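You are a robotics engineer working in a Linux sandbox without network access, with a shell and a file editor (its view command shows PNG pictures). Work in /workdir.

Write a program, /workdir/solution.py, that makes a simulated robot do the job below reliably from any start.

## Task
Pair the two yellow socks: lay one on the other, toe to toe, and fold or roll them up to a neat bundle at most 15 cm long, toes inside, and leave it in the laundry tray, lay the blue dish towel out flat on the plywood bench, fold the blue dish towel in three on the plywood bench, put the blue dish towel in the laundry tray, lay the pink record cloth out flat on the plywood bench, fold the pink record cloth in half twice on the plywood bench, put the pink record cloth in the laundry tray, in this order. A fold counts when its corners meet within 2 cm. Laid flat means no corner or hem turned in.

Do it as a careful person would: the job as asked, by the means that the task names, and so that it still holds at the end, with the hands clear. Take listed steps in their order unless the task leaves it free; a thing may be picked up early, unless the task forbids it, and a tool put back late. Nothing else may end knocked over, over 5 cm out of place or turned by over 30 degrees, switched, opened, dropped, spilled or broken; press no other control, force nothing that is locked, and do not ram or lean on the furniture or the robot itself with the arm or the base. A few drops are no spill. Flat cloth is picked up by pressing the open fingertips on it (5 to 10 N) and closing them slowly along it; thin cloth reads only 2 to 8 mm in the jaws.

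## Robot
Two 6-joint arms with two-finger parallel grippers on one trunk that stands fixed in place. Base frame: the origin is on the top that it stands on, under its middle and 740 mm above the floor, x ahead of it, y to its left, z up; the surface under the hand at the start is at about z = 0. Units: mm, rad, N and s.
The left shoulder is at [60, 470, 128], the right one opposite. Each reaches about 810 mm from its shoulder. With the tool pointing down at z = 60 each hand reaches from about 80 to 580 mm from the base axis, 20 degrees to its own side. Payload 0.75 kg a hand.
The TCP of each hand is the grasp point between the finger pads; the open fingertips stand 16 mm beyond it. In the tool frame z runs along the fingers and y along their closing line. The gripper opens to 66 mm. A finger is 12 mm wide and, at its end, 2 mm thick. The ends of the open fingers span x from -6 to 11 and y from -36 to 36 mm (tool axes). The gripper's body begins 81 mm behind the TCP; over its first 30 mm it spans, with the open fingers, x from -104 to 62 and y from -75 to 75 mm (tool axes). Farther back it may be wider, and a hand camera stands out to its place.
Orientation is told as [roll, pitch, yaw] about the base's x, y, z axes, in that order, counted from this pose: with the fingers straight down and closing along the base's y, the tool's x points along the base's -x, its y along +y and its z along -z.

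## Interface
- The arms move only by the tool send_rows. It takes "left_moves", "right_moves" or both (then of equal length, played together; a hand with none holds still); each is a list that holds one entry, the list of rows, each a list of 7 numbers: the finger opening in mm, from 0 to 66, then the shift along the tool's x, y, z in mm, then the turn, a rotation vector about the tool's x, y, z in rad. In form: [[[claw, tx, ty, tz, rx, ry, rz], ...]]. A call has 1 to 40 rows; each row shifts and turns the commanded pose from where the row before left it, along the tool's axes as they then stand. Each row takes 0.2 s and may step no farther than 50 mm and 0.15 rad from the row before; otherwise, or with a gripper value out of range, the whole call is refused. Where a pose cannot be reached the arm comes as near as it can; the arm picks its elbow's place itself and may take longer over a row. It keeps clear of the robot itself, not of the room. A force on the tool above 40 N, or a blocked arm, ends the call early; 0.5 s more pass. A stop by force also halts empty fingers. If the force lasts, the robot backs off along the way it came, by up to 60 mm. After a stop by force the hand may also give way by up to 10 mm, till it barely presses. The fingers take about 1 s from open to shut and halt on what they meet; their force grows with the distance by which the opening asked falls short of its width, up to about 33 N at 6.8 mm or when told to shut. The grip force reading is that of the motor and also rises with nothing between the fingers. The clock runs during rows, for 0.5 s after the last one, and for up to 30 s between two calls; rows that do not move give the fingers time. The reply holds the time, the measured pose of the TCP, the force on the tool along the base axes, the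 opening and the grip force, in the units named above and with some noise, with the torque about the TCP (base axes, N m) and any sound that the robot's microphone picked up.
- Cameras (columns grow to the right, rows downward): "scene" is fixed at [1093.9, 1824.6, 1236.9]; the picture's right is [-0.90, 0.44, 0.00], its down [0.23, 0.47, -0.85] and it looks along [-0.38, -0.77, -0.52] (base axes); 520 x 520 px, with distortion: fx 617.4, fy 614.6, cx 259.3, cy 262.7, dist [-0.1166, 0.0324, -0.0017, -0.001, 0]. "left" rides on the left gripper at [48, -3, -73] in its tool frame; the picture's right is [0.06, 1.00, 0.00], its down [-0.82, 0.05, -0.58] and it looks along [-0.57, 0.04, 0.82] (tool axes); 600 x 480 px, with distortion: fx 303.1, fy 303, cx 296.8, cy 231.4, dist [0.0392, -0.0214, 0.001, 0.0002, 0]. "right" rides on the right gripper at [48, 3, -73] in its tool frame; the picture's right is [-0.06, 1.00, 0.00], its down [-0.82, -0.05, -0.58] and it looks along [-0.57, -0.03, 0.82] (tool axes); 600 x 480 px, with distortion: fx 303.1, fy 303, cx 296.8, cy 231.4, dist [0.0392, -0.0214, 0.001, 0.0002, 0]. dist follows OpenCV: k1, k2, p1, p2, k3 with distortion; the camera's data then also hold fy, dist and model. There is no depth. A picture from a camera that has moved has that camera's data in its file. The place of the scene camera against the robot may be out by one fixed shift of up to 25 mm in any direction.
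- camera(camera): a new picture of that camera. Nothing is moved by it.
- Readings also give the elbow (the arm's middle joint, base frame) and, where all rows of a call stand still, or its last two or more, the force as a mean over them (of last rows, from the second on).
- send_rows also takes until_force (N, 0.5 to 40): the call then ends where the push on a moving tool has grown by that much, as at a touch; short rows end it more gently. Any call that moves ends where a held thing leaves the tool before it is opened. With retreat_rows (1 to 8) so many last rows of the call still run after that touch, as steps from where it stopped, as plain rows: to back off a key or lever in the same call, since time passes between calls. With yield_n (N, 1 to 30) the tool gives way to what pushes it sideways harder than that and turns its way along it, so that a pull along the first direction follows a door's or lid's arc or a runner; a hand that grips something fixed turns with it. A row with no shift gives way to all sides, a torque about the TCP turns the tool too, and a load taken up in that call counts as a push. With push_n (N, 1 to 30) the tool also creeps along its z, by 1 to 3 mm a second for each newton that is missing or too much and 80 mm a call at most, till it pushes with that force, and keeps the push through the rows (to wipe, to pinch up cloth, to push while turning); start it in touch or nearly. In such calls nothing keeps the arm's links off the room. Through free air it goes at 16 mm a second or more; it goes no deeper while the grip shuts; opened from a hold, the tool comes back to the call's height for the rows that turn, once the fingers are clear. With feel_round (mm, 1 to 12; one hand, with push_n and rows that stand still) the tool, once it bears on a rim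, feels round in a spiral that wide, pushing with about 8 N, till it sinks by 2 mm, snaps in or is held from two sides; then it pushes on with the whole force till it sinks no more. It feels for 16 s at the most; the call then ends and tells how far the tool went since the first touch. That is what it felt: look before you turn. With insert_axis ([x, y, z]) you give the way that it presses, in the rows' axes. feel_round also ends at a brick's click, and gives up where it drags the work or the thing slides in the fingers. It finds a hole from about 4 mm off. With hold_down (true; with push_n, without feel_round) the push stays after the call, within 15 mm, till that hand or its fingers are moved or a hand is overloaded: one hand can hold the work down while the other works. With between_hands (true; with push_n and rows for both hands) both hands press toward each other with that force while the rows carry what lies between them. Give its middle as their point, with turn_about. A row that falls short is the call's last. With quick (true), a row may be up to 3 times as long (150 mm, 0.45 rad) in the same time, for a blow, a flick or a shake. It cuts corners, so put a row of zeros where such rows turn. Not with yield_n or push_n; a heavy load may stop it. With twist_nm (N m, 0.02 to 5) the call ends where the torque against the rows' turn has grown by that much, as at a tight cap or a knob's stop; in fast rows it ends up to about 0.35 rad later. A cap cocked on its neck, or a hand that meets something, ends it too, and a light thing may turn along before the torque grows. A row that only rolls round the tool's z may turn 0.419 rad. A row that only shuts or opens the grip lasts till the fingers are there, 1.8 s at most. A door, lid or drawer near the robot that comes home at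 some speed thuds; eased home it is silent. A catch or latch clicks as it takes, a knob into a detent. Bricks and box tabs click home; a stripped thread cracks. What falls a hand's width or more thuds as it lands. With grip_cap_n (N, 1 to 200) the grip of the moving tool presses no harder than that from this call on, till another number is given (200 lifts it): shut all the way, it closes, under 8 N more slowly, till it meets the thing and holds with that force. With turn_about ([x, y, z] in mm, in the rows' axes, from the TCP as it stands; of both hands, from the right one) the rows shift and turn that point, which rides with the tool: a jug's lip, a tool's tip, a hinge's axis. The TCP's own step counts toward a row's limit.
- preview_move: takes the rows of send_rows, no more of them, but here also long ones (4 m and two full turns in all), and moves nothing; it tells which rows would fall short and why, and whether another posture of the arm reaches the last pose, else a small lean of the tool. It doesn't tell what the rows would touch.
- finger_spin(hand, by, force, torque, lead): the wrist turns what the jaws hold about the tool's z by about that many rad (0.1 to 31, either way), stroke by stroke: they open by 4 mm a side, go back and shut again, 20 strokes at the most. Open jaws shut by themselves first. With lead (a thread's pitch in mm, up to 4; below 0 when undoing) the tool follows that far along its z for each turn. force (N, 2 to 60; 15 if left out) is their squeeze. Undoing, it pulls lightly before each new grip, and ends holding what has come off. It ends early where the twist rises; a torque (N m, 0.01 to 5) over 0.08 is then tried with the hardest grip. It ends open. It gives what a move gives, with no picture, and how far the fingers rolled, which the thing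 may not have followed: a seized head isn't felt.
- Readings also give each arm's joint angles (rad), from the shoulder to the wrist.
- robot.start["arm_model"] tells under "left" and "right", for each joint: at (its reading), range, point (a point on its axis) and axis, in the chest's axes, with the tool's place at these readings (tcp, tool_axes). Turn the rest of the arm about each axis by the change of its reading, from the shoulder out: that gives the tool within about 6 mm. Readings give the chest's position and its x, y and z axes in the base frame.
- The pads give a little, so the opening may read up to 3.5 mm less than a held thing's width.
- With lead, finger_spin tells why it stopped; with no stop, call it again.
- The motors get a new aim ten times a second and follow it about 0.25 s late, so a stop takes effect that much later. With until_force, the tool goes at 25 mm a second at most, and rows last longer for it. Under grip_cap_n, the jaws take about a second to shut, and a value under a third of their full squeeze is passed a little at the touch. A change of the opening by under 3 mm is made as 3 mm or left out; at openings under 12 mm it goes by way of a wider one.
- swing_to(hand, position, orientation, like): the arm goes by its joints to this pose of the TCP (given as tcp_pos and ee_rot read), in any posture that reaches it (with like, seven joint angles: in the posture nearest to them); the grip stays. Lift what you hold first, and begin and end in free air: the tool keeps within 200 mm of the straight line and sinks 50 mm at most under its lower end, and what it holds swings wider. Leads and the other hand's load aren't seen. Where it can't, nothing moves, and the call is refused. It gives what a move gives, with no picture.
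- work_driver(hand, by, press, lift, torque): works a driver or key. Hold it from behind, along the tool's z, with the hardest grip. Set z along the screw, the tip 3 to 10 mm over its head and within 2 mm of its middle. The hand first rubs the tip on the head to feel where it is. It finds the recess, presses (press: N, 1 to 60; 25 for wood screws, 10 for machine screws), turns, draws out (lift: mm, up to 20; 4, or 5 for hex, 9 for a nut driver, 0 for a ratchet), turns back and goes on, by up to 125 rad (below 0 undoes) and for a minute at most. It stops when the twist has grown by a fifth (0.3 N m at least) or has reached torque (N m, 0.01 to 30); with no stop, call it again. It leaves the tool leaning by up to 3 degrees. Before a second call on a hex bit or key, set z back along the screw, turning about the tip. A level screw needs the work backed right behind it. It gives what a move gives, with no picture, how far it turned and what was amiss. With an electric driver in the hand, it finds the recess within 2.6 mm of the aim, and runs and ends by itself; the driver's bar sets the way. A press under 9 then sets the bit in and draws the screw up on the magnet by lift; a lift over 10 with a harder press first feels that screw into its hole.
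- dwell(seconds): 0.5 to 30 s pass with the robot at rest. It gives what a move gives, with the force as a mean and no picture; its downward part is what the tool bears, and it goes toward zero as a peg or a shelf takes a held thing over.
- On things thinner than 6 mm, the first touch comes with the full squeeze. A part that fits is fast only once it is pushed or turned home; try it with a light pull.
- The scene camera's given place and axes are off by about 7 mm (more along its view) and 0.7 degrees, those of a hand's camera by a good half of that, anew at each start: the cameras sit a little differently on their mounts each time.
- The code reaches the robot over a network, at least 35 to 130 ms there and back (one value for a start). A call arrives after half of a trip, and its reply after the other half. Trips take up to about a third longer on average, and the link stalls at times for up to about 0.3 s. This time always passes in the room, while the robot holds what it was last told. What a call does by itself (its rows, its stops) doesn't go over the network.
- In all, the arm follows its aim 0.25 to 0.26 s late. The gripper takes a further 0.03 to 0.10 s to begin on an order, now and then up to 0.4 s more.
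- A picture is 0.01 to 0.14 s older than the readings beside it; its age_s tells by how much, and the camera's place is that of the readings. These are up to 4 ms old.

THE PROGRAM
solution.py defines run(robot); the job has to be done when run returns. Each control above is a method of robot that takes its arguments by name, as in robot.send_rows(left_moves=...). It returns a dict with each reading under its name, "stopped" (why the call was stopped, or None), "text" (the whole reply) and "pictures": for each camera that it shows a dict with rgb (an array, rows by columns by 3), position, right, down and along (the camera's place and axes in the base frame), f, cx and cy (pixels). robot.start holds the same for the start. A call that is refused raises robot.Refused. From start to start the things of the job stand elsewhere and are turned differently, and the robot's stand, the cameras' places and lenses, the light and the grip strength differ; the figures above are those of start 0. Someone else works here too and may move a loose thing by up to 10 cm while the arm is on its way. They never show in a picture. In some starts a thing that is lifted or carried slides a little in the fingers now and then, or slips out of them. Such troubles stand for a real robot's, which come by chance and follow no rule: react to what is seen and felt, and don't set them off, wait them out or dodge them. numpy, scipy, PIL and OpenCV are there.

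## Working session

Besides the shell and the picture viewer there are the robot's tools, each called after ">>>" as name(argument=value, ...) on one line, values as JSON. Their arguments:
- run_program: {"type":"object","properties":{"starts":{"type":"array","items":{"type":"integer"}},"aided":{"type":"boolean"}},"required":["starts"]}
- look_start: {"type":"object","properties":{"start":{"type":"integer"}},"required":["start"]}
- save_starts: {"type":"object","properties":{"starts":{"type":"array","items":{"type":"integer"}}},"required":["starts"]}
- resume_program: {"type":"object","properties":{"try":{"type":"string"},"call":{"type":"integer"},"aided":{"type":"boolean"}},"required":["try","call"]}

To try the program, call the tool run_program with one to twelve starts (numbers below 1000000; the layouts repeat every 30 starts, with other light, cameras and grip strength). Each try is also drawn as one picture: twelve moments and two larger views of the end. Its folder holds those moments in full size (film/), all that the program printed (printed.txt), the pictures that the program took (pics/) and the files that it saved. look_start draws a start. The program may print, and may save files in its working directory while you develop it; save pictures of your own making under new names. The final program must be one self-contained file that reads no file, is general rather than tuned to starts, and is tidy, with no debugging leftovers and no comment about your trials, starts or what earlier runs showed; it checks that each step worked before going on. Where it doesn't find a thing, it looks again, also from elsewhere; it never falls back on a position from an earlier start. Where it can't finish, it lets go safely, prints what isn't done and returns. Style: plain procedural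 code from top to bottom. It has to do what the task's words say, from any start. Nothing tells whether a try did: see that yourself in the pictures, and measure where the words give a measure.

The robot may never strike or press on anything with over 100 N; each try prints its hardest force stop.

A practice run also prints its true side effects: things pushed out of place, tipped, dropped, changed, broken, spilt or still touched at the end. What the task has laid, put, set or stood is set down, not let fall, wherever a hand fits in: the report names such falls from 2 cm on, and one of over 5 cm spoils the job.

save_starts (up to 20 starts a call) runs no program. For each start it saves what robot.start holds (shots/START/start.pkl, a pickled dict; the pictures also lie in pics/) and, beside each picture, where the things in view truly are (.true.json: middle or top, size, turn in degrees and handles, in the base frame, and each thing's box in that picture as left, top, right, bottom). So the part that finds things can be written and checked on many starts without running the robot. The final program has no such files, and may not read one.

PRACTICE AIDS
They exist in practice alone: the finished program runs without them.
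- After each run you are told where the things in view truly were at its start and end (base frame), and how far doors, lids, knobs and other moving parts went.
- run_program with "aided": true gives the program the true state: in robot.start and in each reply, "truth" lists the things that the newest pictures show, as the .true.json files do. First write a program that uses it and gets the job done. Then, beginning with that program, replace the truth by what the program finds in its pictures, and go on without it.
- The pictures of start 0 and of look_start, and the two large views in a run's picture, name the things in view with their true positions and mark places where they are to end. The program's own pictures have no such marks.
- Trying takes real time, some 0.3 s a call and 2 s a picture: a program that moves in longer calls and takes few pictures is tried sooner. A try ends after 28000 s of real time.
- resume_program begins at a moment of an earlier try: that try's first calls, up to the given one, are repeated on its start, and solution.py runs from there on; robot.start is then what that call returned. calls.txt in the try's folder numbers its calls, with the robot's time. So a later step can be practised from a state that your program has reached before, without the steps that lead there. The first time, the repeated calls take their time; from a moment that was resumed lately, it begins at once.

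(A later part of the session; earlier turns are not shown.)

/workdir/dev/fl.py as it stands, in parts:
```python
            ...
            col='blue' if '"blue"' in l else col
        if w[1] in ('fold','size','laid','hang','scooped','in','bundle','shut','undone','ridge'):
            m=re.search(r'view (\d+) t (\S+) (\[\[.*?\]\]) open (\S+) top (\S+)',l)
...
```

>>> run_program(starts=[109,110,143,144,123,128,136,147,126,134,130,131], aided=true)

```text
start 109: the program ran to its end; ended at 443 s after 333 calls; force stops 1, the hardest at 40 N; side effects: wash cloth is still touched; picture: runs/028_start109/film.png
truly, at the start (base frame, mm): wash tray top [462.0, 408.0, 4.0], turned 95.0 degrees; yellow sock middle [527.0, 29.0, 3.0], its own corners (two of the hem, then the upper outer ends) [[638.0, -120.0, 6.0], [452.0, -11.0, 2.0], [463.0, 213.0, 3.0], [538.0, 204.0, 6.0]], the middle of its top edge [548.0, 8.0, 2.0], 100% lying open; yellow sock middle [206.0, 152.0, 14.0], its own corners (two of the hem, then the upper outer ends) [[162.0, 185.0, 7.0], [254.0, 121.0, 1.0], [276.0, 167.0, 2.0], [257.0, 106.0, 13.0]], the middle of its top edge [173.0, 145.0, 22.0], 38% lying open; blue dish towel middle [578.0, -303.0, 24.0], its own corners [[550.0, -447.0, 1.0], [510.0, -336.0, 1.0], [518.0, -180.0, 1.0], [544.0, -315.0, 45.0]], 21% lying open; plywood bench top [310.0, 50.0, 0.0], turned 90.0 degrees; pink record cloth middle [307.0, -266.0, 15.0], its own corners [[351.0, -353.0, 1.0], [331.0, -291.0, 1.0], [347.0, -161.0, 1.0], [329.0, -275.0, 33.0]], 29% lying open; laundry tray middle [462.0, 408.0, 18.0], turned 95.0 degrees
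truly, at the end (base frame, mm): wash tray top [463.0, 415.0, 4.0], turned 94.0 degrees; yellow sock middle [545.0, 503.0, 17.0], its own corners (two of the hem, then the upper outer ends) [[586.0, 503.0, 6.0], [517.0, 466.0, 27.0], [508.0, 481.0, 11.0], [542.0, 525.0, 5.0]], the middle of its top edge [544.0, 527.0, 28.0], 33% lying open; yellow sock middle [542.0, 512.0, 42.0], its own corners (two of the hem, then the upper outer ends) [[474.0, 488.0, 26.0], [578.0, 541.0, 22.0], [552.0, 541.0, 13.0], [599.0, 552.0, 26.0]], the middle of its top edge [536.0, 489.0, 43.0], 35% lying open; blue dish towel middle [378.0, 393.0, 9.0], its own corners [[319.0, 248.0, 22.0], [304.0, 509.0, 5.0], [444.0, 529.0, 12.0], [441.0, 257.0, 9.0]], 35% lying open; plywood bench top [310.0, 50.0, 0.0], turned 90.0 degrees; pink record cloth middle [282.0, -7.0, 11.0], its own corners [[419.0, 58.0, 1.0], [244.0, 146.0, 32.0], [309.0, -100.0, 31.0], [266.0, -66.0, 1.0]], 51% lying open; laundry tray middle [463.0, 415.0, 18.0], turned 94.0 degrees; teal mailer left inner wall middle [300.0, -428.0, -168.0], turned to 0.0 degrees (shut 90.0, open 0.0); arcade stick case middle [45.0, -310.0, -273.0], turned 90.0 degrees; stick parts board middle [300.0, -340.0, -308.0], turned 90.0 degrees
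truly, parts that move: teal mailer left inner wall turns from 90 (shut) to 0 (open) degrees: 0 at the start, 0 to 0 on the way, 0 at the end
crashed, see log

start 110: the program ran to its end; ended at 441 s after 340 calls; force stops 0; side effects: wash dish is still touched; picture: runs/028_start110/film.png
truly, at the start (base frame, mm): wash tray top [406.0, 445.0, 4.0], turned 87.0 degrees; yellow sock middle [526.0, 30.0, 3.0], its own corners (two of the hem, then the upper outer ends) [[627.0, -125.0, 6.0], [449.0, -4.0, 2.0], [475.0, 218.0, 3.0], [549.0, 205.0, 6.0]], the middle of its top edge [546.0, 8.0, 2.0], 100% lying open; yellow sock middle [189.0, 231.0, 14.0], its own corners (two of the hem, then the upper outer ends) [[134.0, 237.0, 8.0], [246.0, 229.0, 1.0], [242.0, 278.0, 2.0], [256.0, 217.0, 13.0]], the middle of its top edge [164.0, 209.0, 22.0], 38% lying open; blue dish towel middle [578.0, -303.0, 24.0], its own corners [[550.0, -447.0, 1.0], [510.0, -336.0, 1.0], [518.0, -180.0, 1.0], [544.0, -315.0, 45.0]], 21% lying open; plywood bench top [310.0, 50.0, 0.0], turned 90.0 degrees; pink record cloth middle [326.0, -263.0, 16.0], its own corners [[373.0, -349.0, 1.0], [348.0, -286.0, 1.0], [366.0, -145.0, 1.0], [339.0, -278.0, 33.0]], 29% lying open; laundry tray middle [406.0, 445.0, 18.0], turned 87.0 degrees
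truly, at the end (base frame, mm): wash tray top [406.0, 436.0, 4.0], turned 86.0 degrees; yellow sock middle [489.0, 516.0, 15.0], its own corners (two of the hem, then the upper outer ends) [[549.0, 505.0, 5.0], [477.0, 482.0, 9.0], [437.0, 506.0, 6.0], [489.0, 530.0, 5.0]], the middle of its top edge [521.0, 531.0, 19.0], 38% lying open; yellow sock middle [503.0, 536.0, 40.0], its own corners (two of the hem, then the upper outer ends) [[495.0, 523.0, 22.0], [518.0, 553.0, 19.0], [477.0, 564.0, 7.0], [534.0, 566.0, 5.0]], the middle of its top edge [500.0, 509.0, 49.0], 27% lying open; blue dish towel middle [439.0, 21.0, 5.0], its own corners [[557.0, -73.0, 13.0], [597.0, 158.0, 23.0], [265.0, 117.0, 27.0], [287.0, -127.0, 1.0]], 83% lying open; plywood bench top [310.0, 50.0, 0.0], turned 90.0 degrees; pink record cloth middle [485.0, 398.0, 16.0], its own corners [[424.0, 383.0, 5.0], [424.0, 391.0, 5.0], [411.0, 422.0, 16.0], [436.0, 448.0, 5.0]], 19% lying open; laundry tray middle [406.0, 436.0, 18.0], turned 86.0 degrees; ball bearing middle [386.0, 378.0, -301.0], turned 90.0 degrees
crashed, see log

start 143: the program ran to its end; ended at 442 s after 326 calls; force stops 6, the hardest at 47 N; side effects: none; picture: runs/028_start143/film.png
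truly, at the start (base frame, mm): wash tray top [449.0, 439.0, 4.0], turned 98.0 degrees; yellow sock middle [575.0, 41.0, 3.0], its own corners (two of the hem, then the upper outer ends) [[501.0, -129.0, 7.0], [657.0, 21.0, 2.0], [594.0, 235.0, 3.0], [523.0, 209.0, 6.0]], the middle of its top edge [559.0, 16.0, 2.0], 100% lying open; yellow sock middle [183.0, 191.0, 14.0], its own corners (two of the hem, then the upper outer ends) [[129.0, 206.0, 8.0], [238.0, 180.0, 1.0], [243.0, 229.0, 2.0], [247.0, 166.0, 13.0]], the middle of its top edge [154.0, 173.0, 22.0], 38% lying open; blue dish towel middle [582.0, -306.0, 23.0], its own corners [[550.0, -433.0, 2.0], [505.0, -336.0, 12.0], [489.0, -195.0, 1.0], [660.0, -260.0, 1.0]], 21% lying open; plywood bench top [310.0, 50.0, 0.0], turned 90.0 degrees; pink record cloth middle [388.0, -286.0, 17.0], its own corners [[437.0, -369.0, 1.0], [398.0, -297.0, 1.0], [430.0, -176.0, 1.0], [417.0, -322.0, 28.0]], 27% lying open; laundry tray middle [449.0, 439.0, 18.0], turned 98.0 degrees; teal mailer left inner wall middle [300.0, -428.0, -168.0], turned to 0.0 degrees (shut 90.0, open 0.0); teal mailer left outer wall middle [300.0, -363.0, -168.0], turned to -0.0 degrees (shut 90.0, open 0.0)
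truly, at the end (base frame, mm): yellow sock middle [523.0, 693.0, 16.0], its own corners (two of the hem, then the upper outer ends) [[528.0, 660.0, 5.0], [578.0, 687.0, 5.0], [496.0, 694.0, 6.0], [481.0, 689.0, 6.0]], the middle of its top edge [509.0, 652.0, 26.0], 32% lying open; yellow sock middle [551.0, 691.0, 33.0], its own corners (two of the hem, then the upper outer ends) [[520.0, 678.0, 29.0], [577.0, 712.0, 7.0], [536.0, 739.0, 31.0], [594.0, 733.0, 6.0]], the middle of its top edge [537.0, 670.0, 30.0], 32% lying open; blue dish towel middle [513.0, 10.0, 3.0], its own corners [[453.0, -133.0, 2.0], [434.0, 137.0, 11.0], [566.0, 152.0, 1.0], [586.0, -121.0, 1.0]], 34% lying open; plywood bench top [310.0, 50.0, 0.0], turned 90.0 degrees; pink record cloth middle [552.0, 435.0, 23.0], its own corners [[506.0, 514.0, 5.0], [499.0, 497.0, 17.0], [502.0, 374.0, 2.0], [561.0, 424.0, 1.0]], 21% lying open; laundry tray middle [487.0, 587.0, 18.0], turned 90.0 degrees
truly, parts that move: teal mailer left inner wall turns from 90 (shut) to 0 (open) degrees: 0 at the start, 0 to 0 on the way, 0 at the end; teal mailer left outer wall turns from 90 (shut) to 0 (open) degrees: -0 at the start, -0 to -0 on the way, -0 at the end
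crashed, see log

start 144: the program ran to its end; ended at 441 s after 314 calls; force stops 0; side effects: none; picture: runs/028_start144/film.png
truly, at the start (base frame, mm): wash tray top [467.0, 403.0, 4.0], turned 89.0 degrees; yellow sock middle [315.0, 38.0, 3.0], its own corners (two of the hem, then the upper outer ends) [[400.0, -127.0, 6.0], [235.0, 12.0, 2.0], [283.0, 230.0, 2.0], [356.0, 209.0, 6.0]], the middle of its top edge [333.0, 14.0, 2.0], 100% lying open; yellow sock middle [200.0, 207.0, 14.0], its own corners (two of the hem, then the upper outer ends) [[145.0, 205.0, 8.0], [257.0, 213.0, 1.0], [246.0, 262.0, 2.0], [269.0, 202.0, 13.0]], the middle of its top edge [178.0, 182.0, 22.0], 38% lying open; blue dish towel middle [578.0, -303.0, 24.0], its own corners [[550.0, -447.0, 1.0], [510.0, -336.0, 1.0], [518.0, -180.0, 1.0], [544.0, -315.0, 45.0]], 21% lying open; plywood bench top [310.0, 50.0, 0.0], turned 90.0 degrees; pink record cloth middle [371.0, -254.0, 15.0], its own corners [[425.0, -347.0, 1.0], [395.0, -277.0, 1.0], [401.0, -131.0, 1.0], [366.0, -218.0, 15.0]], 31% lying open; laundry tray middle [467.0, 403.0, 18.0], turned 89.0 degrees
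truly, at the end (base frame, mm): wash tray top [465.0, 395.0, 4.0], turned 88.0 degrees; yellow sock middle [546.0, 485.0, 15.0], its own corners (two of the hem, then the upper outer ends) [[606.0, 488.0, 5.0], [532.0, 460.0, 17.0], [466.0, 492.0, 9.0], [529.0, 504.0, 7.0]], the middle of its top edge [577.0, 504.0, 23.0], 36% lying open; yellow sock middle [547.0, 462.0, 33.0], its own corners (two of the hem, then the upper outer ends) [[536.0, 465.0, 22.0], [571.0, 503.0, 32.0], [516.0, 518.0, 28.0], [581.0, 521.0, 34.0]], the middle of its top edge [547.0, 429.0, 6.0], 33% lying open; blue dish towel middle [391.0, -120.0, 9.0], its own corners [[286.0, 55.0, 1.0], [269.0, -39.0, 12.0], [522.0, -328.0, 1.0], [353.0, -171.0, 1.0]], 35% lying open; plywood bench top [310.0, 50.0, 0.0], turned 90.0 degrees; pink record cloth middle [565.0, 379.0, 27.0], its own corners [[503.0, 400.0, 5.0], [604.0, 452.0, 15.0], [568.0, 449.0, 54.0], [528.0, 417.0, 8.0]], 19% lying open; laundry tray middle [465.0, 395.0, 18.0], turned 88.0 degrees; gear board middle [305.0, 180.0, -311.0], turned 90.0 degrees
crashed, see log

start 123: the program ran to its end; ended at 440 s after 321 calls; force stops 0; side effects: none; picture: runs/028_start123/film.png
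truly, at the start (base frame, mm): wash tray top [482.0, 432.0, 4.0], turned 89.0 degrees; yellow sock middle [574.0, 20.0, 3.0], its own corners (two of the hem, then the upper outer ends) [[475.0, 176.0, 6.0], [652.0, 54.0, 2.0], [625.0, -168.0, 3.0], [550.0, -154.0, 6.0]], the middle of its top edge [554.0, 43.0, 2.0], 100% lying open; yellow sock middle [196.0, 193.0, 14.0], its own corners (two of the hem, then the upper outer ends) [[148.0, 222.0, 7.0], [247.0, 167.0, 1.0], [264.0, 214.0, 2.0], [251.0, 152.0, 13.0]], the middle of its top edge [164.0, 183.0, 22.0], 38% lying open; blue dish towel middle [578.0, -303.0, 24.0], its own corners [[550.0, -447.0, 1.0], [510.0, -336.0, 1.0], [518.0, -179.0, 1.0], [544.0, -315.0, 45.0]], 21% lying open; plywood bench top [310.0, 50.0, 0.0], turned 90.0 degrees; pink record cloth middle [342.0, -282.0, 15.0], its own corners [[399.0, -363.0, 1.0], [377.0, -294.0, 1.0], [386.0, -165.0, 1.0], [351.0, -285.0, 37.0]], 32% lying open; laundry tray middle [482.0, 432.0, 18.0], turned 89.0 degrees
truly, at the end (base frame, mm): yellow sock middle [547.0, 526.0, 14.0], its own corners (two of the hem, then the upper outer ends) [[498.0, 556.0, 5.0], [576.0, 557.0, 5.0], [575.0, 544.0, 5.0], [519.0, 520.0, 7.0]], the middle of its top edge [527.0, 508.0, 18.0], 37% lying open; yellow sock middle [563.0, 527.0, 35.0], its own corners (two of the hem, then the upper outer ends) [[506.0, 500.0, 13.0], [605.0, 544.0, 15.0], [566.0, 568.0, 6.0], [623.0, 556.0, 16.0]], the middle of its top edge [551.0, 503.0, 38.0], 34% lying open; blue dish towel middle [378.0, 11.0, 3.0], its own corners [[592.0, 116.0, 3.0], [526.0, -117.0, 29.0], [166.0, -115.0, 4.0], [193.0, 140.0, 1.0]], 91% lying open; plywood bench top [310.0, 50.0, 0.0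], turned 90.0 degrees; pink record cloth middle [564.0, 347.0, 15.0], its own corners [[524.0, 423.0, 5.0], [523.0, 436.0, 11.0], [518.0, 439.0, 16.0], [488.0, 248.0, 30.0]], 32% lying open; laundry tray middle [482.0, 432.0, 18.0], turned 89.0 degrees
truly, parts that move: teal mailer left inner wall turns from 90 (shut) to 0 (open) degrees: 0 at the start, 0 to 0 on the way, 0 at the end
crashed, see log

start 128: the program ran to its end; ended at 440 s after 324 calls; force stops 2, the hardest at 42 N; side effects: wash dish is still touched; picture: runs/028_start128/film.png
truly, at the start (base frame, mm): wash tray top [498.0, 444.0, 4.0], turned 82.0 degrees; yellow sock middle [575.0, 54.0, 3.0], its own corners (two of the hem, then the upper outer ends) [[493.0, -112.0, 6.0], [656.0, 28.0, 2.0], [605.0, 247.0, 3.0], [533.0, 225.0, 6.0]], the middle of its top edge [558.0, 29.0, 2.0], 100% lying open; yellow sock middle [221.0, 157.0, 14.0], its own corners (two of the hem, then the upper outer ends) [[169.0, 176.0, 7.0], [277.0, 142.0, 1.0], [284.0, 191.0, 2.0], [284.0, 128.0, 13.0]], the middle of its top edge [192.0, 141.0, 22.0], 39% lying open; blue dish towel middle [583.0, -303.0, 19.0], its own corners [[546.0, -450.0, 1.0], [510.0, -330.0, 1.0], [512.0, -191.0, 1.0], [546.0, -299.0, 18.0]], 23% lying open; plywood bench top [310.0, 50.0, 0.0], turned 90.0 degrees; pink record cloth middle [355.0, -306.0, 18.0], its own corners [[434.0, -377.0, 1.0], [378.0, -320.0, 1.0], [396.0, -221.0, 1.0], [389.0, -297.0, 25.0]], 26% lying open; laundry tray middle [498.0, 444.0, 18.0], turned 82.0 degrees
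truly, at the end (base frame, mm): yellow sock middle [561.0, 504.0, 19.0], its own corners (two of the hem, then the upper outer ends) [[566.0, 445.0, 5.0], [618.0, 554.0, 6.0], [540.0, 524.0, 5.0], [526.0, 455.0, 10.0]], the middle of its top edge [599.0, 493.0, 44.0], 37% lying open; yellow sock middle [594.0, 545.0, 33.0], its own corners (two of the hem, then the upper outer ends) [[573.0, 511.0, 54.0], [625.0, 559.0, 5.0], [573.0, 563.0, 10.0], [638.0, 575.0, 5.0]], the middle of its top edge [592.0, 530.0, 40.0], 32% lying open; blue dish towel middle [464.0, -49.0, 8.0], its own corners [[507.0, -305.0, 4.0], [407.0, -69.0, 8.0], [355.0, 167.0, 1.0], [570.0, 46.0, 25.0]], 44% lying open; pink record cloth middle [533.0, 318.0, 12.0], its own corners [[519.0, 438.0, 5.0], [519.0, 441.0, 6.0], [444.0, 226.0, 1.0], [447.0, 233.0, 1.0]], 38% lying open; teal mailer left inner wall middle [300.0, -428.0, -168.0], turned to 0.0 degrees (shut 90.0, open 0.0); laundry tray middle [499.0, 453.0, 18.0], turned 83.0 degrees; stick parts board middle [300.0, -340.0, -308.0], turned 90.0 degrees
truly, parts that move: teal mailer left inner wall turns from 90 (shut) to 0 (open) degrees: 0 at the start, 0 to 0 on the way, 0 at the end
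crashed, see log

start 136: the program ran to its end; ended at 381 s after 267 calls; force stops 0; side effects: none; picture: runs/028_start136/film.png
truly, at the start (base frame, mm): wash tray top [498.0, 415.0, 4.0], turned 84.0 degrees; yellow sock middle [364.0, 32.0, 3.0], its own corners (two of the hem, then the upper outer ends) [[268.0, -127.0, 6.0], [443.0, 0.0, 2.0], [410.0, 221.0, 3.0], [336.0, 206.0, 6.0]], the middle of its top edge [345.0, 9.0, 2.0], 100% lying open; yellow sock middle [199.0, 202.0, 14.0], its own corners (two of the hem, then the upper outer ends) [[144.0, 209.0, 8.0], [256.0, 199.0, 1.0], [253.0, 249.0, 2.0], [266.0, 187.0, 13.0]], the middle of its top edge [173.0, 180.0, 22.0], 38% lying open; blue dish towel middle [578.0, -303.0, 24.0], its own corners [[550.0, -447.0, 1.0], [510.0, -336.0, 1.0], [518.0, -180.0, 1.0], [544.0, -315.0, 45.0]], 21% lying open; plywood bench top [310.0, 50.0, 0.0], turned 90.0 degrees; pink record cloth middle [296.0, -242.0, 15.0], its own corners [[339.0, -341.0, 1.0], [327.0, -261.0, 1.0], [354.0, -147.0, 1.0], [307.0, -230.0, 23.0]], 33% lying open; laundry tray middle [498.0, 415.0, 18.0], turned 84.0 degrees; teal mailer left inner wall middle [300.0, -428.0, -168.0], turned to 0.0 degrees (shut 90.0, open 0.0); teal mailer left front ear middle [381.0, -353.0, -168.0], turned to -0.0 degrees (shut 90.0, open 0.0); teal mailer left outer wall middle [300.0, -363.0, -168.0], turned to -0.0 degrees (shut 90.0, open 0.0); teal mailer left back ear middle [219.0, -353.0, -168.0], turned to 0.0 degrees (shut 90.0, open 0.0); teal mailer front wall middle [382.0, -250.0, -168.0], turned to 0.0 degrees (shut 90.0, open 0.0); teal mailer middle [300.0, -250.0, -168.0], turned 90.0 degrees
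truly, at the end (base frame, mm): yellow sock middle [595.0, 504.0, 39.0], its own corners (two of the hem, then the upper outer ends) [[564.0, 470.0, 47.0], [628.0, 525.0, 12.0], [567.0, 515.0, 25.0], [617.0, 529.0, 5.0]], the middle of its top edge [588.0, 485.0, 44.0], 32% lying open; blue dish towel middle [572.0, 387.0, 28.0], its own corners [[531.0, 421.0, 5.0], [579.0, 435.0, 13.0], [602.0, 423.0, 6.0], [627.0, 485.0, 71.0]], 23% lying open; plywood bench top [310.0, 50.0, 0.0], turned 90.0 degrees; pink record cloth middle [570.0, 321.0, 15.0], its own corners [[529.0, 391.0, 8.0], [485.0, 272.0, 20.0], [506.0, 386.0, 5.0], [548.0, 401.0, 5.0]], 30% lying open; laundry tray middle [498.0, 415.0, 18.0], turned 84.0 degrees; teal mailer left inner wall middle [300.0, -428.0, -168.0], turned to 0.0 degrees (shut 90.0, open 0.0); teal mailer left outer wall middle [300.0, -363.0, -168.0], turned to -0.0 degrees (shut 90.0, open 0.0)
truly, parts that move: teal mailer left inner wall turns from 90 (shut) to 0 (open) degrees: 0 at the start, 0 to 0 on the way, 0 at the end; teal mailer left front ear turns from 90 (shut) to 0 (open) degrees: -0 at the start, -0 to -0 on the way, -0 at the end; teal mailer left outer wall turns from 90 (shut) to 0 (open) degrees: -0 at the start, -0 to -0 on the way, -0 at the end; teal mailer left back ear turns from 90 (shut) to 0 (open) degrees: 0 at the start, 0 to 0 on the way, 0 at the end; teal mailer front wall turns from 90 (shut) to 0 (open) degrees: 0 at the start, 0 to 0 on the way, 0 at the end; teal mailer back wall turns from 90 (shut) to 0 (open) degrees: -0 at the start, -0 to -0 on the way, -0 at the end; teal mailer lid turns from 90 (shut) to 0 (open) degrees: -0 at the start, -0 to -0 on the way, -0 at the end;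 teal mailer left lid wing turns from 90 (shut) to 0 (open) degrees: 0 at the start, 0 to 0 on the way, 0 at the end

start 147: the program ran to its end; ended at 441 s after 311 calls; force stops 0; side effects: none; picture: runs/028_start147/film.png
truly, at the start (base frame, mm): wash tray top [448.0, 449.0, 4.0], turned 95.0 degrees; yellow sock middle [575.0, 59.0, 3.0], its own corners (two of the hem, then the upper outer ends) [[497.0, -109.0, 6.0], [657.0, 37.0, 2.0], [599.0, 253.0, 3.0], [527.0, 229.0, 6.0]], the middle of its top edge [559.0, 34.0, 2.0], 100% lying open; yellow sock middle [168.0, 214.0, 14.0], its own corners (two of the hem, then the upper outer ends) [[116.0, 233.0, 7.0], [224.0, 199.0, 1.0], [231.0, 248.0, 2.0], [231.0, 185.0, 13.0]], the middle of its top edge [139.0, 198.0, 22.0], 39% lying open; blue dish towel middle [578.0, -306.0, 26.0], its own corners [[551.0, -448.0, 1.0], [502.0, -323.0, 8.0], [533.0, -172.0, 1.0], [632.0, -308.0, 29.0]], 19% lying open; plywood bench top [310.0, 50.0, 0.0], turned 90.0 degrees; pink record cloth middle [342.0, -310.0, 13.0], its own corners [[441.0, -368.0, 1.0], [381.0, -304.0, 1.0], [336.0, -202.0, 1.0], [289.0, -309.0, 16.0]], 37% lying open; laundry tray middle [448.0, 449.0, 18.0], turned 95.0 degrees
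truly, at the end (base frame, mm): wash tray top [589.0, 496.0, 4.0], turned 76.0 degrees; yellow sock middle [576.0, 611.0, 16.0], its own corners (two of the hem, then the upper outer ends) [[519.0, 579.0, 5.0], [631.0, 567.0, 5.0], [594.0, 624.0, 5.0], [534.0, 620.0, 7.0]], the middle of its top edge [551.0, 587.0, 37.0], 36% lying open; yellow sock middle [595.0, 598.0, 31.0], its own corners (two of the hem, then the upper outer ends) [[569.0, 611.0, 38.0], [632.0, 568.0, 7.0], [658.0, 628.0, 6.0], [661.0, 561.0, 12.0]], the middle of its top edge [563.0, 595.0, 38.0], 38% lying open; blue dish towel middle [412.0, 33.0, 2.0], its own corners [[194.0, -74.0, 1.0], [300.0, 152.0, 1.0], [554.0, 153.0, 1.0], [539.0, -83.0, 34.0]], 84% lying open; plywood bench top [310.0, 50.0, 0.0], turned 90.0 degrees; pink record cloth middle [546.0, 432.0, 18.0], its own corners [[516.0, 441.0, 4.0], [518.0, 432.0, 5.0], [501.0, 425.0, 5.0], [487.0, 488.0, 5.0]], 19% lying open; laundry tray middle [589.0, 496.0, 18.0], turned 76.0 degrees
crashed, see log

start 126: the program ran to its end; ended at 344 s after 264 calls; force stops 0; side effects: none; picture: runs/028_start126/film.png
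truly, at the start (base frame, mm): wash tray top [464.0, 410.0, 4.0], turned 85.0 degrees; yellow sock middle [526.0, 46.0, 3.0], its own corners (two of the hem, then the upper outer ends) [[635.0, 196.0, 6.0], [452.0, 85.0, 2.0], [464.0, -139.0, 3.0], [539.0, -130.0, 6.0]], the middle of its top edge [548.0, 67.0, 2.0], 100% lying open; yellow sock middle [158.0, 211.0, 14.0], its own corners (two of the hem, then the upper outer ends) [[106.0, 230.0, 7.0], [214.0, 196.0, 1.0], [221.0, 246.0, 2.0], [221.0, 182.0, 13.0]], the middle of its top edge [129.0, 195.0, 22.0], 38% lying open; blue dish towel middle [578.0, -303.0, 24.0], its own corners [[550.0, -447.0, 1.0], [510.0, -336.0, 1.0], [518.0, -180.0, 1.0], [544.0, -315.0, 45.0]], 21% lying open; plywood bench top [310.0, 50.0, 0.0], turned 90.0 degrees; pink record cloth middle [339.0, -301.0, 15.0], its own corners [[437.0, -355.0, 1.0], [380.0, -302.0, 1.0], [311.0, -188.0, 1.0], [304.0, -273.0, 19.0]], 33% lying open; laundry tray middle [464.0, 410.0, 18.0], turned 85.0 degrees
truly, at the end (base frame, mm): wash tray top [466.0, 416.0, 4.0], turned 84.0 degrees; yellow sock middle [570.0, 475.0, 17.0], its own corners (two of the hem, then the upper outer ends) [[580.0, 502.0, 5.0], [525.0, 438.0, 5.0], [583.0, 474.0, 6.0], [614.0, 464.0, 6.0]], the middle of its top edge [588.0, 455.0, 50.0], 36% lying open; yellow sock middle [556.0, 498.0, 35.0], its own corners (two of the hem, then the upper outer ends) [[503.0, 486.0, 12.0], [590.0, 520.0, 17.0], [541.0, 525.0, 13.0], [594.0, 537.0, 22.0]], the middle of its top edge [559.0, 471.0, 35.0], 29% lying open; blue dish towel middle [388.0, 409.0, 8.0], its own corners [[312.0, 275.0, 11.0], [334.0, 549.0, 5.0], [445.0, 539.0, 12.0], [449.0, 266.0, 8.0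]], 34% lying open; plywood bench top [310.0, 50.0, 0.0], turned 90.0 degrees; pink record cloth middle [580.0, 386.0, 30.0], its own corners [[599.0, 351.0, 5.0], [584.0, 322.0, 7.0], [477.0, 329.0, 5.0], [638.0, 419.0, 44.0]], 19% lying open; laundry tray middle [466.0, 416.0, 18.0], turned 84.0 degrees; teal mailer left inner wall middle [300.0, -428.0, -168.0], turned to 0.0 degrees (shut 90.0, open 0.0)
truly, parts that move: teal mailer left inner wall turns from 90 (shut) to 0 (open) degrees: 0 at the start, 0 to 0 on the way, 0 at the end

start 134: the program ran to its end; ended at 441 s after 311 calls; force stops 0; side effects: none; picture: runs/028_start134/film.png
truly, at the start (base frame, mm): wash tray top [458.0, 423.0, 4.0], turned 85.0 degrees; yellow sock middle [315.0, 43.0, 3.0], its own corners (two of the hem, then the upper outer ends) [[398.0, 209.0, 6.0], [234.0, 68.0, 2.0], [285.0, -150.0, 3.0], [358.0, -128.0, 6.0]], the middle of its top edge [332.0, 68.0, 2.0], 100% lying open; yellow sock middle [174.0, 229.0, 14.0], its own corners (two of the hem, then the upper outer ends) [[120.0, 243.0, 8.0], [230.0, 218.0, 1.0], [233.0, 268.0, 2.0], [238.0, 205.0, 13.0]], the middle of its top edge [145.0, 211.0, 22.0], 38% lying open; blue dish towel middle [578.0, -303.0, 24.0], its own corners [[550.0, -447.0, 1.0], [510.0, -336.0, 1.0], [518.0, -180.0, 1.0], [544.0, -315.0, 45.0]], 21% lying open; plywood bench top [310.0, 50.0, 0.0], turned 90.0 degrees; pink record cloth middle [284.0, -319.0, 14.0], its own corners [[351.0, -399.0, 1.0], [307.0, -339.0, 1.0], [303.0, -169.0, 1.0], [323.0, -340.0, 29.0]], 33% lying open; laundry tray middle [458.0, 423.0, 18.0], turned 85.0 degrees
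truly, at the end (base frame, mm): wash tray top [458.0, 423.0, 4.0], turned 85.0 degrees; yellow sock middle [553.0, 501.0, 16.0], its own corners (two of the hem, then the upper outer ends) [[530.0, 498.0, 7.0], [532.0, 488.0, 23.0], [545.0, 438.0, 10.0], [605.0, 474.0, 5.0]], the middle of its top edge [567.0, 558.0, 8.0], 41% lying open; yellow sock middle [542.0, 490.0, 40.0], its own corners (two of the hem, then the upper outer ends) [[540.0, 449.0, 14.0], [576.0, 527.0, 26.0], [522.0, 531.0, 25.0], [586.0, 537.0, 24.0]], the middle of its top edge [541.0, 472.0, 59.0], 33% lying open; blue dish towel middle [385.0, 25.0, 4.0], its own corners [[586.0, 154.0, 1.0], [575.0, -114.0, 13.0], [173.0, -94.0, 1.0], [243.0, 122.0, 1.0]], 94% lying open; plywood bench top [310.0, 50.0, 0.0], turned 90.0 degrees; pink record cloth middle [408.0, 118.0, 7.0], its own corners [[527.0, 203.0, 3.0], [410.0, 165.0, 1.0], [441.0, 98.0, 15.0], [339.0, 132.0, 9.0]], 44% lying open; laundry tray middle [458.0, 423.0, 18.0], turned 85.0 degrees
crashed, see log

start 130: the program ran to its end; ended at 442 s after 320 calls; force stops 0; side effects: none; picture: runs/028_start130/film.png
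truly, at the start (base frame, mm): wash tray top [456.0, 435.0, 4.0], turned 86.0 degrees; yellow sock middle [525.0, 50.0, 3.0], its own corners (two of the hem, then the upper outer ends) [[597.0, -121.0, 6.0], [443.0, 30.0, 2.0], [507.0, 245.0, 3.0], [578.0, 218.0, 6.0]], the middle of its top edge [540.0, 25.0, 2.0], 100% lying open; yellow sock middle [237.0, 147.0, 14.0], its own corners (two of the hem, then the upper outer ends) [[184.0, 162.0, 8.0], [293.0, 135.0, 1.0], [298.0, 185.0, 2.0], [301.0, 122.0, 13.0]], the middle of its top edge [209.0, 130.0, 22.0], 38% lying open; blue dish towel middle [583.0, -313.0, 23.0], its own corners [[538.0, -447.0, 11.0], [513.0, -333.0, 1.0], [519.0, -211.0, 1.0], [560.0, -325.0, 29.0]], 22% lying open; plywood bench top [310.0, 50.0, 0.0], turned 90.0 degrees; pink record cloth middle [363.0, -304.0, 16.0], its own corners [[433.0, -381.0, 1.0], [389.0, -321.0, 1.0], [408.0, -197.0, 1.0], [407.0, -308.0, 18.0]], 29% lying open; laundry tray middle [456.0, 435.0, 18.0], turned 86.0 degrees
truly, at the end (base frame, mm): wash tray top [456.0, 435.0, 4.0], turned 86.0 degrees; yellow sock middle [547.0, 509.0, 12.0], its own corners (two of the hem, then the upper outer ends) [[624.0, 533.0, 10.0], [521.0, 487.0, 17.0], [499.0, 517.0, 5.0], [565.0, 492.0, 5.0]], the middle of its top edge [576.0, 547.0, 20.0], 44% lying open; yellow sock middle [557.0, 523.0, 37.0], its own corners (two of the hem, then the upper outer ends) [[550.0, 529.0, 19.0], [594.0, 548.0, 30.0], [544.0, 551.0, 14.0], [608.0, 559.0, 28.0]], the middle of its top edge [554.0, 503.0, 22.0], 30% lying open; blue dish towel middle [526.0, -16.0, 3.0], its own corners [[457.0, 116.0, 2.0], [457.0, -149.0, 2.0], [591.0, -155.0, 1.0], [593.0, 119.0,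 1.0]], 35% lying open; plywood bench top [310.0, 50.0, 0.0], turned 90.0 degrees; pink record cloth middle [533.0, 345.0, 16.0], its own corners [[439.0, 265.0, 28.0], [515.0, 370.0, 7.0], [502.0, 451.0, 7.0], [480.0, 418.0, 11.0]], 33% lying open; laundry tray middle [456.0, 435.0, 18.0], turned 86.0 degrees
crashed, see log

start 131: the program ran to its end; ended at 441 s after 328 calls; force stops 1, the hardest at 40 N; side effects: wash cloth is still touched; picture: runs/028_start131/film.png
truly, at the start (base frame, mm): wash tray top [451.0, 423.0, 4.0], turned 92.0 degrees; yellow sock middle [265.0, 73.0, 3.0], its own corners (two of the hem, then the upper outer ends) [[343.0, 241.0, 6.0], [184.0, 96.0, 2.0], [241.0, -121.0, 3.0], [312.0, -97.0, 6.0]], the middle of its top edge [281.0, 98.0, 2.0], 100% lying open; yellow sock middle [164.0, 257.0, 14.0], its own corners (two of the hem, then the upper outer ends) [[121.0, 291.0, 8.0], [212.0, 225.0, 1.0], [234.0, 270.0, 2.0], [214.0, 210.0, 13.0]], the middle of its top edge [131.0, 252.0, 22.0], 38% lying open; blue dish towel middle [528.0, -303.0, 24.0], its own corners [[500.0, -447.0, 1.0], [460.0, -336.0, 1.0], [468.0, -180.0, 1.0], [494.0, -315.0, 45.0]], 21% lying open; plywood bench top [260.0, 50.0, 0.0], turned 90.0 degrees; pink record cloth middle [216.0, -293.0, 16.0], its own corners [[269.0, -380.0, 1.0], [242.0, -315.0, 1.0], [228.0, -174.0, 1.0], [219.0, -305.0, 47.0]], 30% lying open; laundry tray middle [451.0, 423.0, 18.0], turned 92.0 degrees; teal mailer left front ear middle [331.0, -353.0, -168.0], turned to -0.0 degrees (shut 90.0, open 0.0); teal mailer left inner wall middle [250.0, -428.0, -168.0], turned to 0.0 degrees (shut 90.0, open 0.0); teal mailer left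 outer wall middle [250.0, -363.0, -168.0], turned to -0.0 degrees (shut 90.0, open 0.0)
truly, at the end (base frame, mm): wash tray top [451.0, 424.0, 4.0], turned 92.0 degrees; yellow sock middle [535.0, 520.0, 15.0], its own corners (two of the hem, then the upper outer ends) [[496.0, 509.0, 9.0], [510.0, 503.0, 23.0], [561.0, 482.0, 7.0], [577.0, 541.0, 5.0]], the middle of its top edge [528.0, 567.0, 5.0], 34% lying open; yellow sock middle [529.0, 533.0, 39.0], its own corners (two of the hem, then the upper outer ends) [[477.0, 509.0, 22.0], [572.0, 561.0, 29.0], [551.0, 546.0, 22.0], [581.0, 575.0, 19.0]], the middle of its top edge [518.0, 503.0, 45.0], 31% lying open; blue dish towel middle [519.0, 10.0, 4.0], its own corners [[559.0, 160.0, 1.0], [611.0, -105.0, 1.0], [484.0, -140.0, 14.0], [450.0, 125.0, 19.0]], 35% lying open; plywood bench top [260.0, 50.0, 0.0], turned 90.0 degrees; pink record cloth middle [531.0, 296.0, 14.0], its own corners [[491.0, 157.0, 0.0], [509.0, 343.0, 6.0], [477.0, 414.0, 5.0], [475.0, 188.0, 1.0]], 39% lying open; laundry tray middle [451.0, 424.0, 18.0], turned 92.0 degrees; crank gear middle [323.0, 120.0, -292.0], turned 90.0 degrees; double gear middle [323.0, 240.0, -297.0], turned 90.0 degrees; big purple button middle [315.0, -25.0, -297.0], turned 90.0 degrees; gear board middle [255.0, 180.0, -311.0], turned 90.0 degrees; big yellow button middle [315.0, -90.0, -297.0], turned 90.0 degrees; teal mailer left inner wall middle [250.0, -428.0, -168.0], turned to 0.0 degrees (shut 90.0, open 0.0); teal mailer left outer wall middle [250.0, -363.0, -168.0], turned to -0.0 degrees (shut 90.0, open 0.0); teal mailer left front ear middle [331.0, -353.0, -168.0], turned to -0.0 degrees (shut 90.0, open 0.0)
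truly, parts that move: teal mailer left front ear turns from 90 (shut) to 0 (open) degrees: -0 at the start, -0 to -0 on the way, -0 at the end; teal mailer left inner wall turns from 90 (shut) to 0 (open) degrees: 0 at the start, 0 to 0 on the way, 0 at the end; teal mailer left outer wall turns from 90 (shut) to 0 (open) degrees: -0 at the start, -0 to -0 on the way, -0 at the end; teal mailer left back ear turns from 90 (shut) to 0 (open) degrees: 0 at the start, 0 to 0 on the way, 0 at the end; teal mailer left lid wing turns from 90 (shut) to 0 (open) degrees: 0 at the start, 0 to 0 on the way, 0 at the end
crashed, see log
```

```bash
cd /workdir/dev; sed -i "s/'fold','size','laid'/'fold','over','size','laid'/" fl.py; python3 fl.py 028 pink | cut -c1-170; grep -h "^RES [0-9]" ../runs/028_*/log.txt | cut -c1-120
```

```text
== start109
== start110
   fold   0 0  0 0  v22 [[462,169,1],[248,148,10],[284,-116,1],[473,-92,1]] top 44 
   laid  v22 [[232,192,10],[234,187,11],[242,-78,3],[234,-71,5]] top 11 
   size [129.95 268. ] fill 0.99  v25 [[228,190,11],[231,185,12],[236,-76,3],[229,-68,5]] top 12 
   fold   0 0  v26 [[229,192,10],[231,188,12],[266,-58,14],[253,-58,18]] top 43 
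   over [ 2. -6.]  v26 [[229,192,11],[231,188,12],[262,68,49],[249,67,52]] top 81 
   laid [303.21 157.99]  v26 [[228,193,8],[229,189,8],[238,219,15],[237,204,7]] top 20 spread 31
   size [132. 150.] fill 0.93  v29 [[224,189,4],[226,184,5],[235,218,8],[226,195,4]] top 19 spread 35
   scooped 15.0/2.0/33.1 v32 [[234,196,8],[236,192,9],[248,207,31],[239,201,28]] top 46 spread 19
   size [141.19 2422] fill 0.86  v36 [[388,207,1],[394,216,1],[435,442,5],[428,443,5]] top 39 
== start123
   fold   0 2  0 0  v25 [[224,151,1],[230,-110,1],[443,-105,9],[427,150,1]] top 39 
   laid  v25 [[250,209,1],[230,-51,3],[227,-67,1],[225,197,1]] top 15 
   size [130. 276.] fill 0.98  v28 [[243,210,1],[224,-49,3],[222,-64,1],[221,195,1]] top 14 
   fold   -2 2  v29 [[239,207,1],[257,-36,20],[258,-56,31],[217,193,1]] top 46 
   over [ 2. -2.]  v29 [[239,212,1],[259,99,66],[261,73,80],[217,193,1]] top 89 
   laid [3004 181.57]  v29 [[238,216,1],[254,219,28],[247,209,25],[216,194,1]] top 31 spread 45
   size [133.99 148. ] fill 0.90  v31 [[237,247,1],[245,259,13],[242,249,17],[216,224,1]] top 30 spread 45
   scooped 14.6/2.3/32.4 v34 [[246,219,39],[250,211,56],[239,194,64],[215,203,2]] top 64 spread 36
   size [144.77 212.92] fill 0.75  v37 [[524,423,5],[523,436,11],[518,439,16],[488,248,30]] top 54 
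== start126
   fold   0 2  0 0  v13 [[463,156,1],[254,152,10],[257,-113,9],[463,-104,1]] top 43 
   laid  v13 [[232,184,2],[236,181,11],[234,-84,10],[236,-81,1]] top 11 
   size [132. 267.87] fill 10  v16 [[226,183,2],[231,180,11],[229,-82,10],[231,-79,1]] top 11 
   fold   0 0  v17 [[227,180,2],[231,176,11],[262,-72,8],[268,-59,18]] top 30 
   over [ 4. -4.]  v17 [[227,180,2],[231,176,11],[261,65,43],[301,-38,1]] top 68 
   laid [302. 160.]  v17 [[226,181,2],[230,178,11],[258,208,5],[330,17,1]] top 31 
   size [131.98 197.56] fill 0.84  v20 [[227,177,2],[230,174,11],[257,205,1],[328,14,1]] top 27 
== start128
   fold   -2 2  -2 0  v35 [[231,-110,12],[433,-131,3],[457,134,1],[248,149,11]] top 42 
   laid  v35 [[233,-63,20],[225,-69,1],[225,196,7],[229,194,14]] top 20 
   size [133.2 2708] fill 0.98  v38 [[224,-59,19],[215,-64,1],[223,196,8],[226,194,14]] top 19 
   fold   2 2  v39 [[239,-54,33],[251,-64,23],[228,188,8],[230,183,14]] top 36 
   over [ 6. -12.]  v39 [[235,75,69],[255,54,52],[228,188,8],[230,183,14]] top 74 
   laid [303.56 158.21]  v39 [[229,188,2],[229,183,7],[226,188,1],[225,184,2]] top 29 spread 6
   size [136.61 137.79] fill 0.97  v42 [[225,199,2],[221,193,6],[224,198,1],[222,194,2]] top 23 spread 7
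   scooped 19.2/1.8/32.8 v45 [[239,197,41],[237,194,46],[227,217,7],[229,212,14]] top 51 spread 25
   size [144.3 2452] fill 0.81  v48 [[525,442,5],[528,446,26],[432,227,1],[436,228,1]] top 40 
== start130
   fold   -2 2   2 -2  v21 [[473,144,2],[266,163,10],[234,-99,1],[446,-110,10]] top 38 
   laid  v21 [[234,196,1],[229,193,9],[228,-72,1],[232,-61,1]] top 17 
   size [130. 266.] fill 0.99  v24 [[230,195,1],[226,191,7],[223,-70,1],[227,-59,1]] top 16 
   fold    2 -4  v25 [[231,196,1],[226,193,8],[246,-51,22],[249,-49,1]] top 41 
   over [ 2. -4.]  v25 [[231,196,1],[226,193,9],[238,85,73],[247,83,52]] top 85 
   laid [284.82 169. ]  v25 [[230,197,1],[227,194,11],[230,204,9],[234,180,12]] top 20 spread 24
   size [133.97 1401] fill 0.97  v28 [[227,192,1],[224,189,10],[226,199,9],[227,175,13]] top 17 spread 24
   scooped 10.3/2.7/25.3 v31 [[247,201,1],[267,190,11],[261,154,65],[239,140,50]] top 65 spread 62
   size [137.43 208.75] fill 0.79  v34 [[439,265,28],[515,370,7],[502,451,7],[480,418,11]] top 45 
== start131
   fold   2 2  0 0  v19 [[496,137,5],[549,-114,17],[366,-167,4],[321,92,1]] top 47 
   laid  v19 [[266,210,1],[269,2,2],[247,-75,1],[242,184,1]] top 17 
   size [131.41 279.82] fill 0.93  v22 [[262,210,1],[268,2,2],[241,-71,2],[239,182,1]] top 17 
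   fold    0 -2  v23 [[263,211,1],[272,8,1],[279,0,65],[240,185,1]] top 66 
   over [2. 0.]  v23 [[263,211,1],[279,81,25],[282,115,91],[240,185,1]] top 92 
   laid [298.12 161.12]  v23 [[263,211,1],[279,131,6],[257,225,1],[240,186,1]] top 24 spread 97
   size [132. 149.61] fill 0.94  v26 [[259,210,1],[281,130,4],[248,223,1],[236,184,1]] top 23 spread 99
   scooped 15.3/2.0/31.8 v29 [[255,213,1],[270,123,7],[263,202,36],[238,185,1]] top 48 spread 91
   size [140.49 244.52] fill 0.77  v33 [[477,159,8],[505,346,6],[476,416,5],[471,190,1]] top 43 
== start134
   fold   2 2   0 -2  v17 [[448,148,1],[439,-104,9],[230,-100,5],[289,150,1]] top 43 
   laid  v17 [[178,171,8],[234,-80,1],[221,-42,8],[303,195,1]] top 32 
   size [172.23 271.34] fill 0.82  v20 [[176,170,7],[229,-77,1],[217,-38,9],[294,201,1]] top 22 
   size [172.23 271.34] fill 0.82  v20 [[176,170,7],[229,-77,1],[217,-38,9],[294,201,1]] top 22 
== start136
   fold   -2 2   0 -2  v14 [[245,132,8],[449,118,1],[453,-141,3],[248,-128,9]] top 37 
   laid  v14 [[228,167,10],[229,151,8],[244,-107,1],[245,-95,11]] top 25 
   size [131.78 268.36] fill 0.96  v17 [[221,163,10],[222,148,8],[242,-107,1],[241,-95,10]] top 19 
   fold   2 0  v18 [[223,158,10],[224,143,8],[258,-49,52],[265,-47,55]] top 55 
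   over [ 2. -2.]  v18 [[223,158,10],[224,143,8],[243,80,61],[258,83,73]] top 73 spread 83
   laid [2847 137.79]  v18 [[225,164,9],[224,150,8],[234,154,12],[247,180,1]] top 42 spread 38
   size [139.46 1446] fill 0.90  v21 [[221,171,9],[219,158,7],[210,149,6],[237,189,1]] top 30 spread 48
   scooped 12.7/9.5/22.0 v24 [[232,165,16],[227,154,8],[217,139,22],[256,158,22]] top 56 spread 43
   size [163.78 186.58] fill 0.73  v27 [[532,392,11],[485,274,24],[511,387,5],[553,401,5]] top 61 
   size [287.26 411.29] fill 0.95  v53 [[177,181,2],[166,-87,8],[565,-120,1],[576,152,10]] top 12 
== start143
   fold   -2 0   0 -2  v15 [[231,-110,1],[439,-116,10],[447,147,1],[244,150,1]] top 42 
   laid  v15 [[226,-71,1],[244,-50,1],[227,198,7],[227,190,7]] top 14 
   size [1326 266.64] fill 0.99  v18 [[223,-70,1],[240,-49,1],[223,196,8],[222,187,7]] top 8 
   fold   2 0  v19 [[256,-24,61],[250,-33,25],[224,193,7],[223,184,7]] top 61 
   over [2. 0.]  v19 [[258,114,91],[273,76,47],[224,193,7],[223,185,7]] top 91 
   laid [287. 175.8]  v19 [[244,224,7],[240,190,20],[223,194,2],[222,186,2]] top 39 spread 44
   size [140.47 152.31] fill 0.89  v22 [[232,218,10],[232,183,20],[221,189,2],[220,181,2]] top 34 spread 39
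   scooped 20.2/1.6/33.2 v25 [[232,189,41],[231,175,34],[219,198,6],[219,190,5]] top 47 spread 26
   size [129.48 253.49] fill 0.65  v28 [[479,438,9],[488,414,21],[432,241,1],[465,273,1]] top 46 
== start144
   fold   0 0   2 -2  v17 [[455,147,5],[242,140,2],[242,-121,2],[457,-111,6]] top 41 
   laid  v17 [[225,195,2],[223,188,4],[222,-73,4],[225,-68,1]] top 12 
   size [132. 278.] fill 0.99  v20 [[221,193,2],[220,187,4],[215,-70,5],[218,-66,1]] top 11 
   fold   4 8  v21 [[224,190,2],[222,184,4],[242,-53,54],[275,-45,4]] top 56 
   over [-2. -8.]  v21 [[224,190,2],[222,184,4],[225,84,78],[274,77,50]] top 79 
   laid [288.57 173.59]  v21 [[224,191,1],[223,184,2],[216,201,10],[232,199,20]] top 22 spread 18
   size [134.74 139.41] fill 0.98  v24 [[222,187,1],[220,180,1],[213,197,6],[222,195,16]] top 21 spread 18
   scooped 14.0/2.2/7.5 v27 [[225,191,3],[223,185,6],[240,187,52],[237,170,69]] top 69 spread 24
   size [140.48 239.63] fill 0.83  v31 [[410,209,1],[417,201,1],[498,420,9],[504,425,14]] top 41 
== start147
   fold   2 2  -2 -2  v22 [[250,-174,14],[206,85,1],[385,143,1],[445,-110,1]] top 42 
   laid  v22 [[227,-69,18],[229,193,1],[244,217,1],[226,-44,11]] top 25 
   size [131.94 290.45] fill 0.91  v25 [[222,-67,18],[228,192,1],[241,216,1],[221,-42,11]] top 23 
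   fold    2 -2  v26 [[269,-25,33],[228,200,1],[242,222,1],[236,-27,31]] top 43 
   over [0. 4.]  v26 [[273,86,63],[228,200,1],[241,223,1],[243,86,61]] top 73 
   laid [291.25 177.67]  v26 [[267,231,1],[227,203,1],[240,223,1],[237,206,7]] top 39 spread 49
   size [133.65 143.2 ] fill 0.91  v29 [[267,229,1],[226,200,1],[239,221,1],[234,204,6]] top 33 spread 50
   scooped 11.9/2.0/21.2 v32 [[272,206,44],[230,196,1],[240,217,2],[240,187,37]] top 50 spread 43
   size [141.28 246.72] fill 0.79  v35 [[505,447,5],[431,231,4],[431,212,1],[475,450,8]] top 41 
RES 19 {'flap': 34, 'over': 14, 'inset': 48, 'arc': 1.0, 'scoop': (2.0, 34), 'tries': 1}
RES 20 {'flap': 44, 'over': 14, 'inset': 48, 'arc': 1.0, 'scoop': (3.5, 44), 'tries': 1}
RES 3 {'flap': 34, 'over': 14, 'inset': 48, 'arc': 1.0, 'scoop': (3.5, 44), 'tries': 1}
RES 6 {'flap': 34, 'over': 14, 'inset': 48, 'arc': 1.0, 'scoop': (3.5, 34), 'tries': 1}
RES 8 {'flap': 44, 'over': 14, 'inset': 48, 'arc': 1.0, 'scoop': (3.5, 34), 'tries': 1}
RES 10 {'flap': 34, 'over': 14, 'inset': 65, 'arc': 1.0, 'scoop': (2.0, 34), 'tries': 1}
RES 11 {'flap': 44, 'over': 14, 'inset': 65, 'arc': 1.0, 'scoop': (3.5, 44), 'tries': 1}
RES 14 {'flap': 44, 'over': 14, 'inset': 48, 'arc': 1.0, 'scoop': (2.0, 44), 'tries': 1}
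RES 16 {'flap': 34, 'over': 14, 'inset': 65, 'arc': 1.0, 'scoop': (2.0, 44), 'tries': 1}
RES 23 {'flap': 34, 'over': 14, 'inset': 65, 'arc': 1.0, 'scoop': (3.5, 34), 'tries': 1}
RES 24 {'flap': 44, 'over': 14, 'inset': 65, 'arc': 1.0, 'scoop': (2.0, 44), 'tries': 1}
RES 27 {'flap': 44, 'over': 14, 'inset': 65, 'arc': 1.0, 'scoop': (2.0, 34), 'tries': 1}
```

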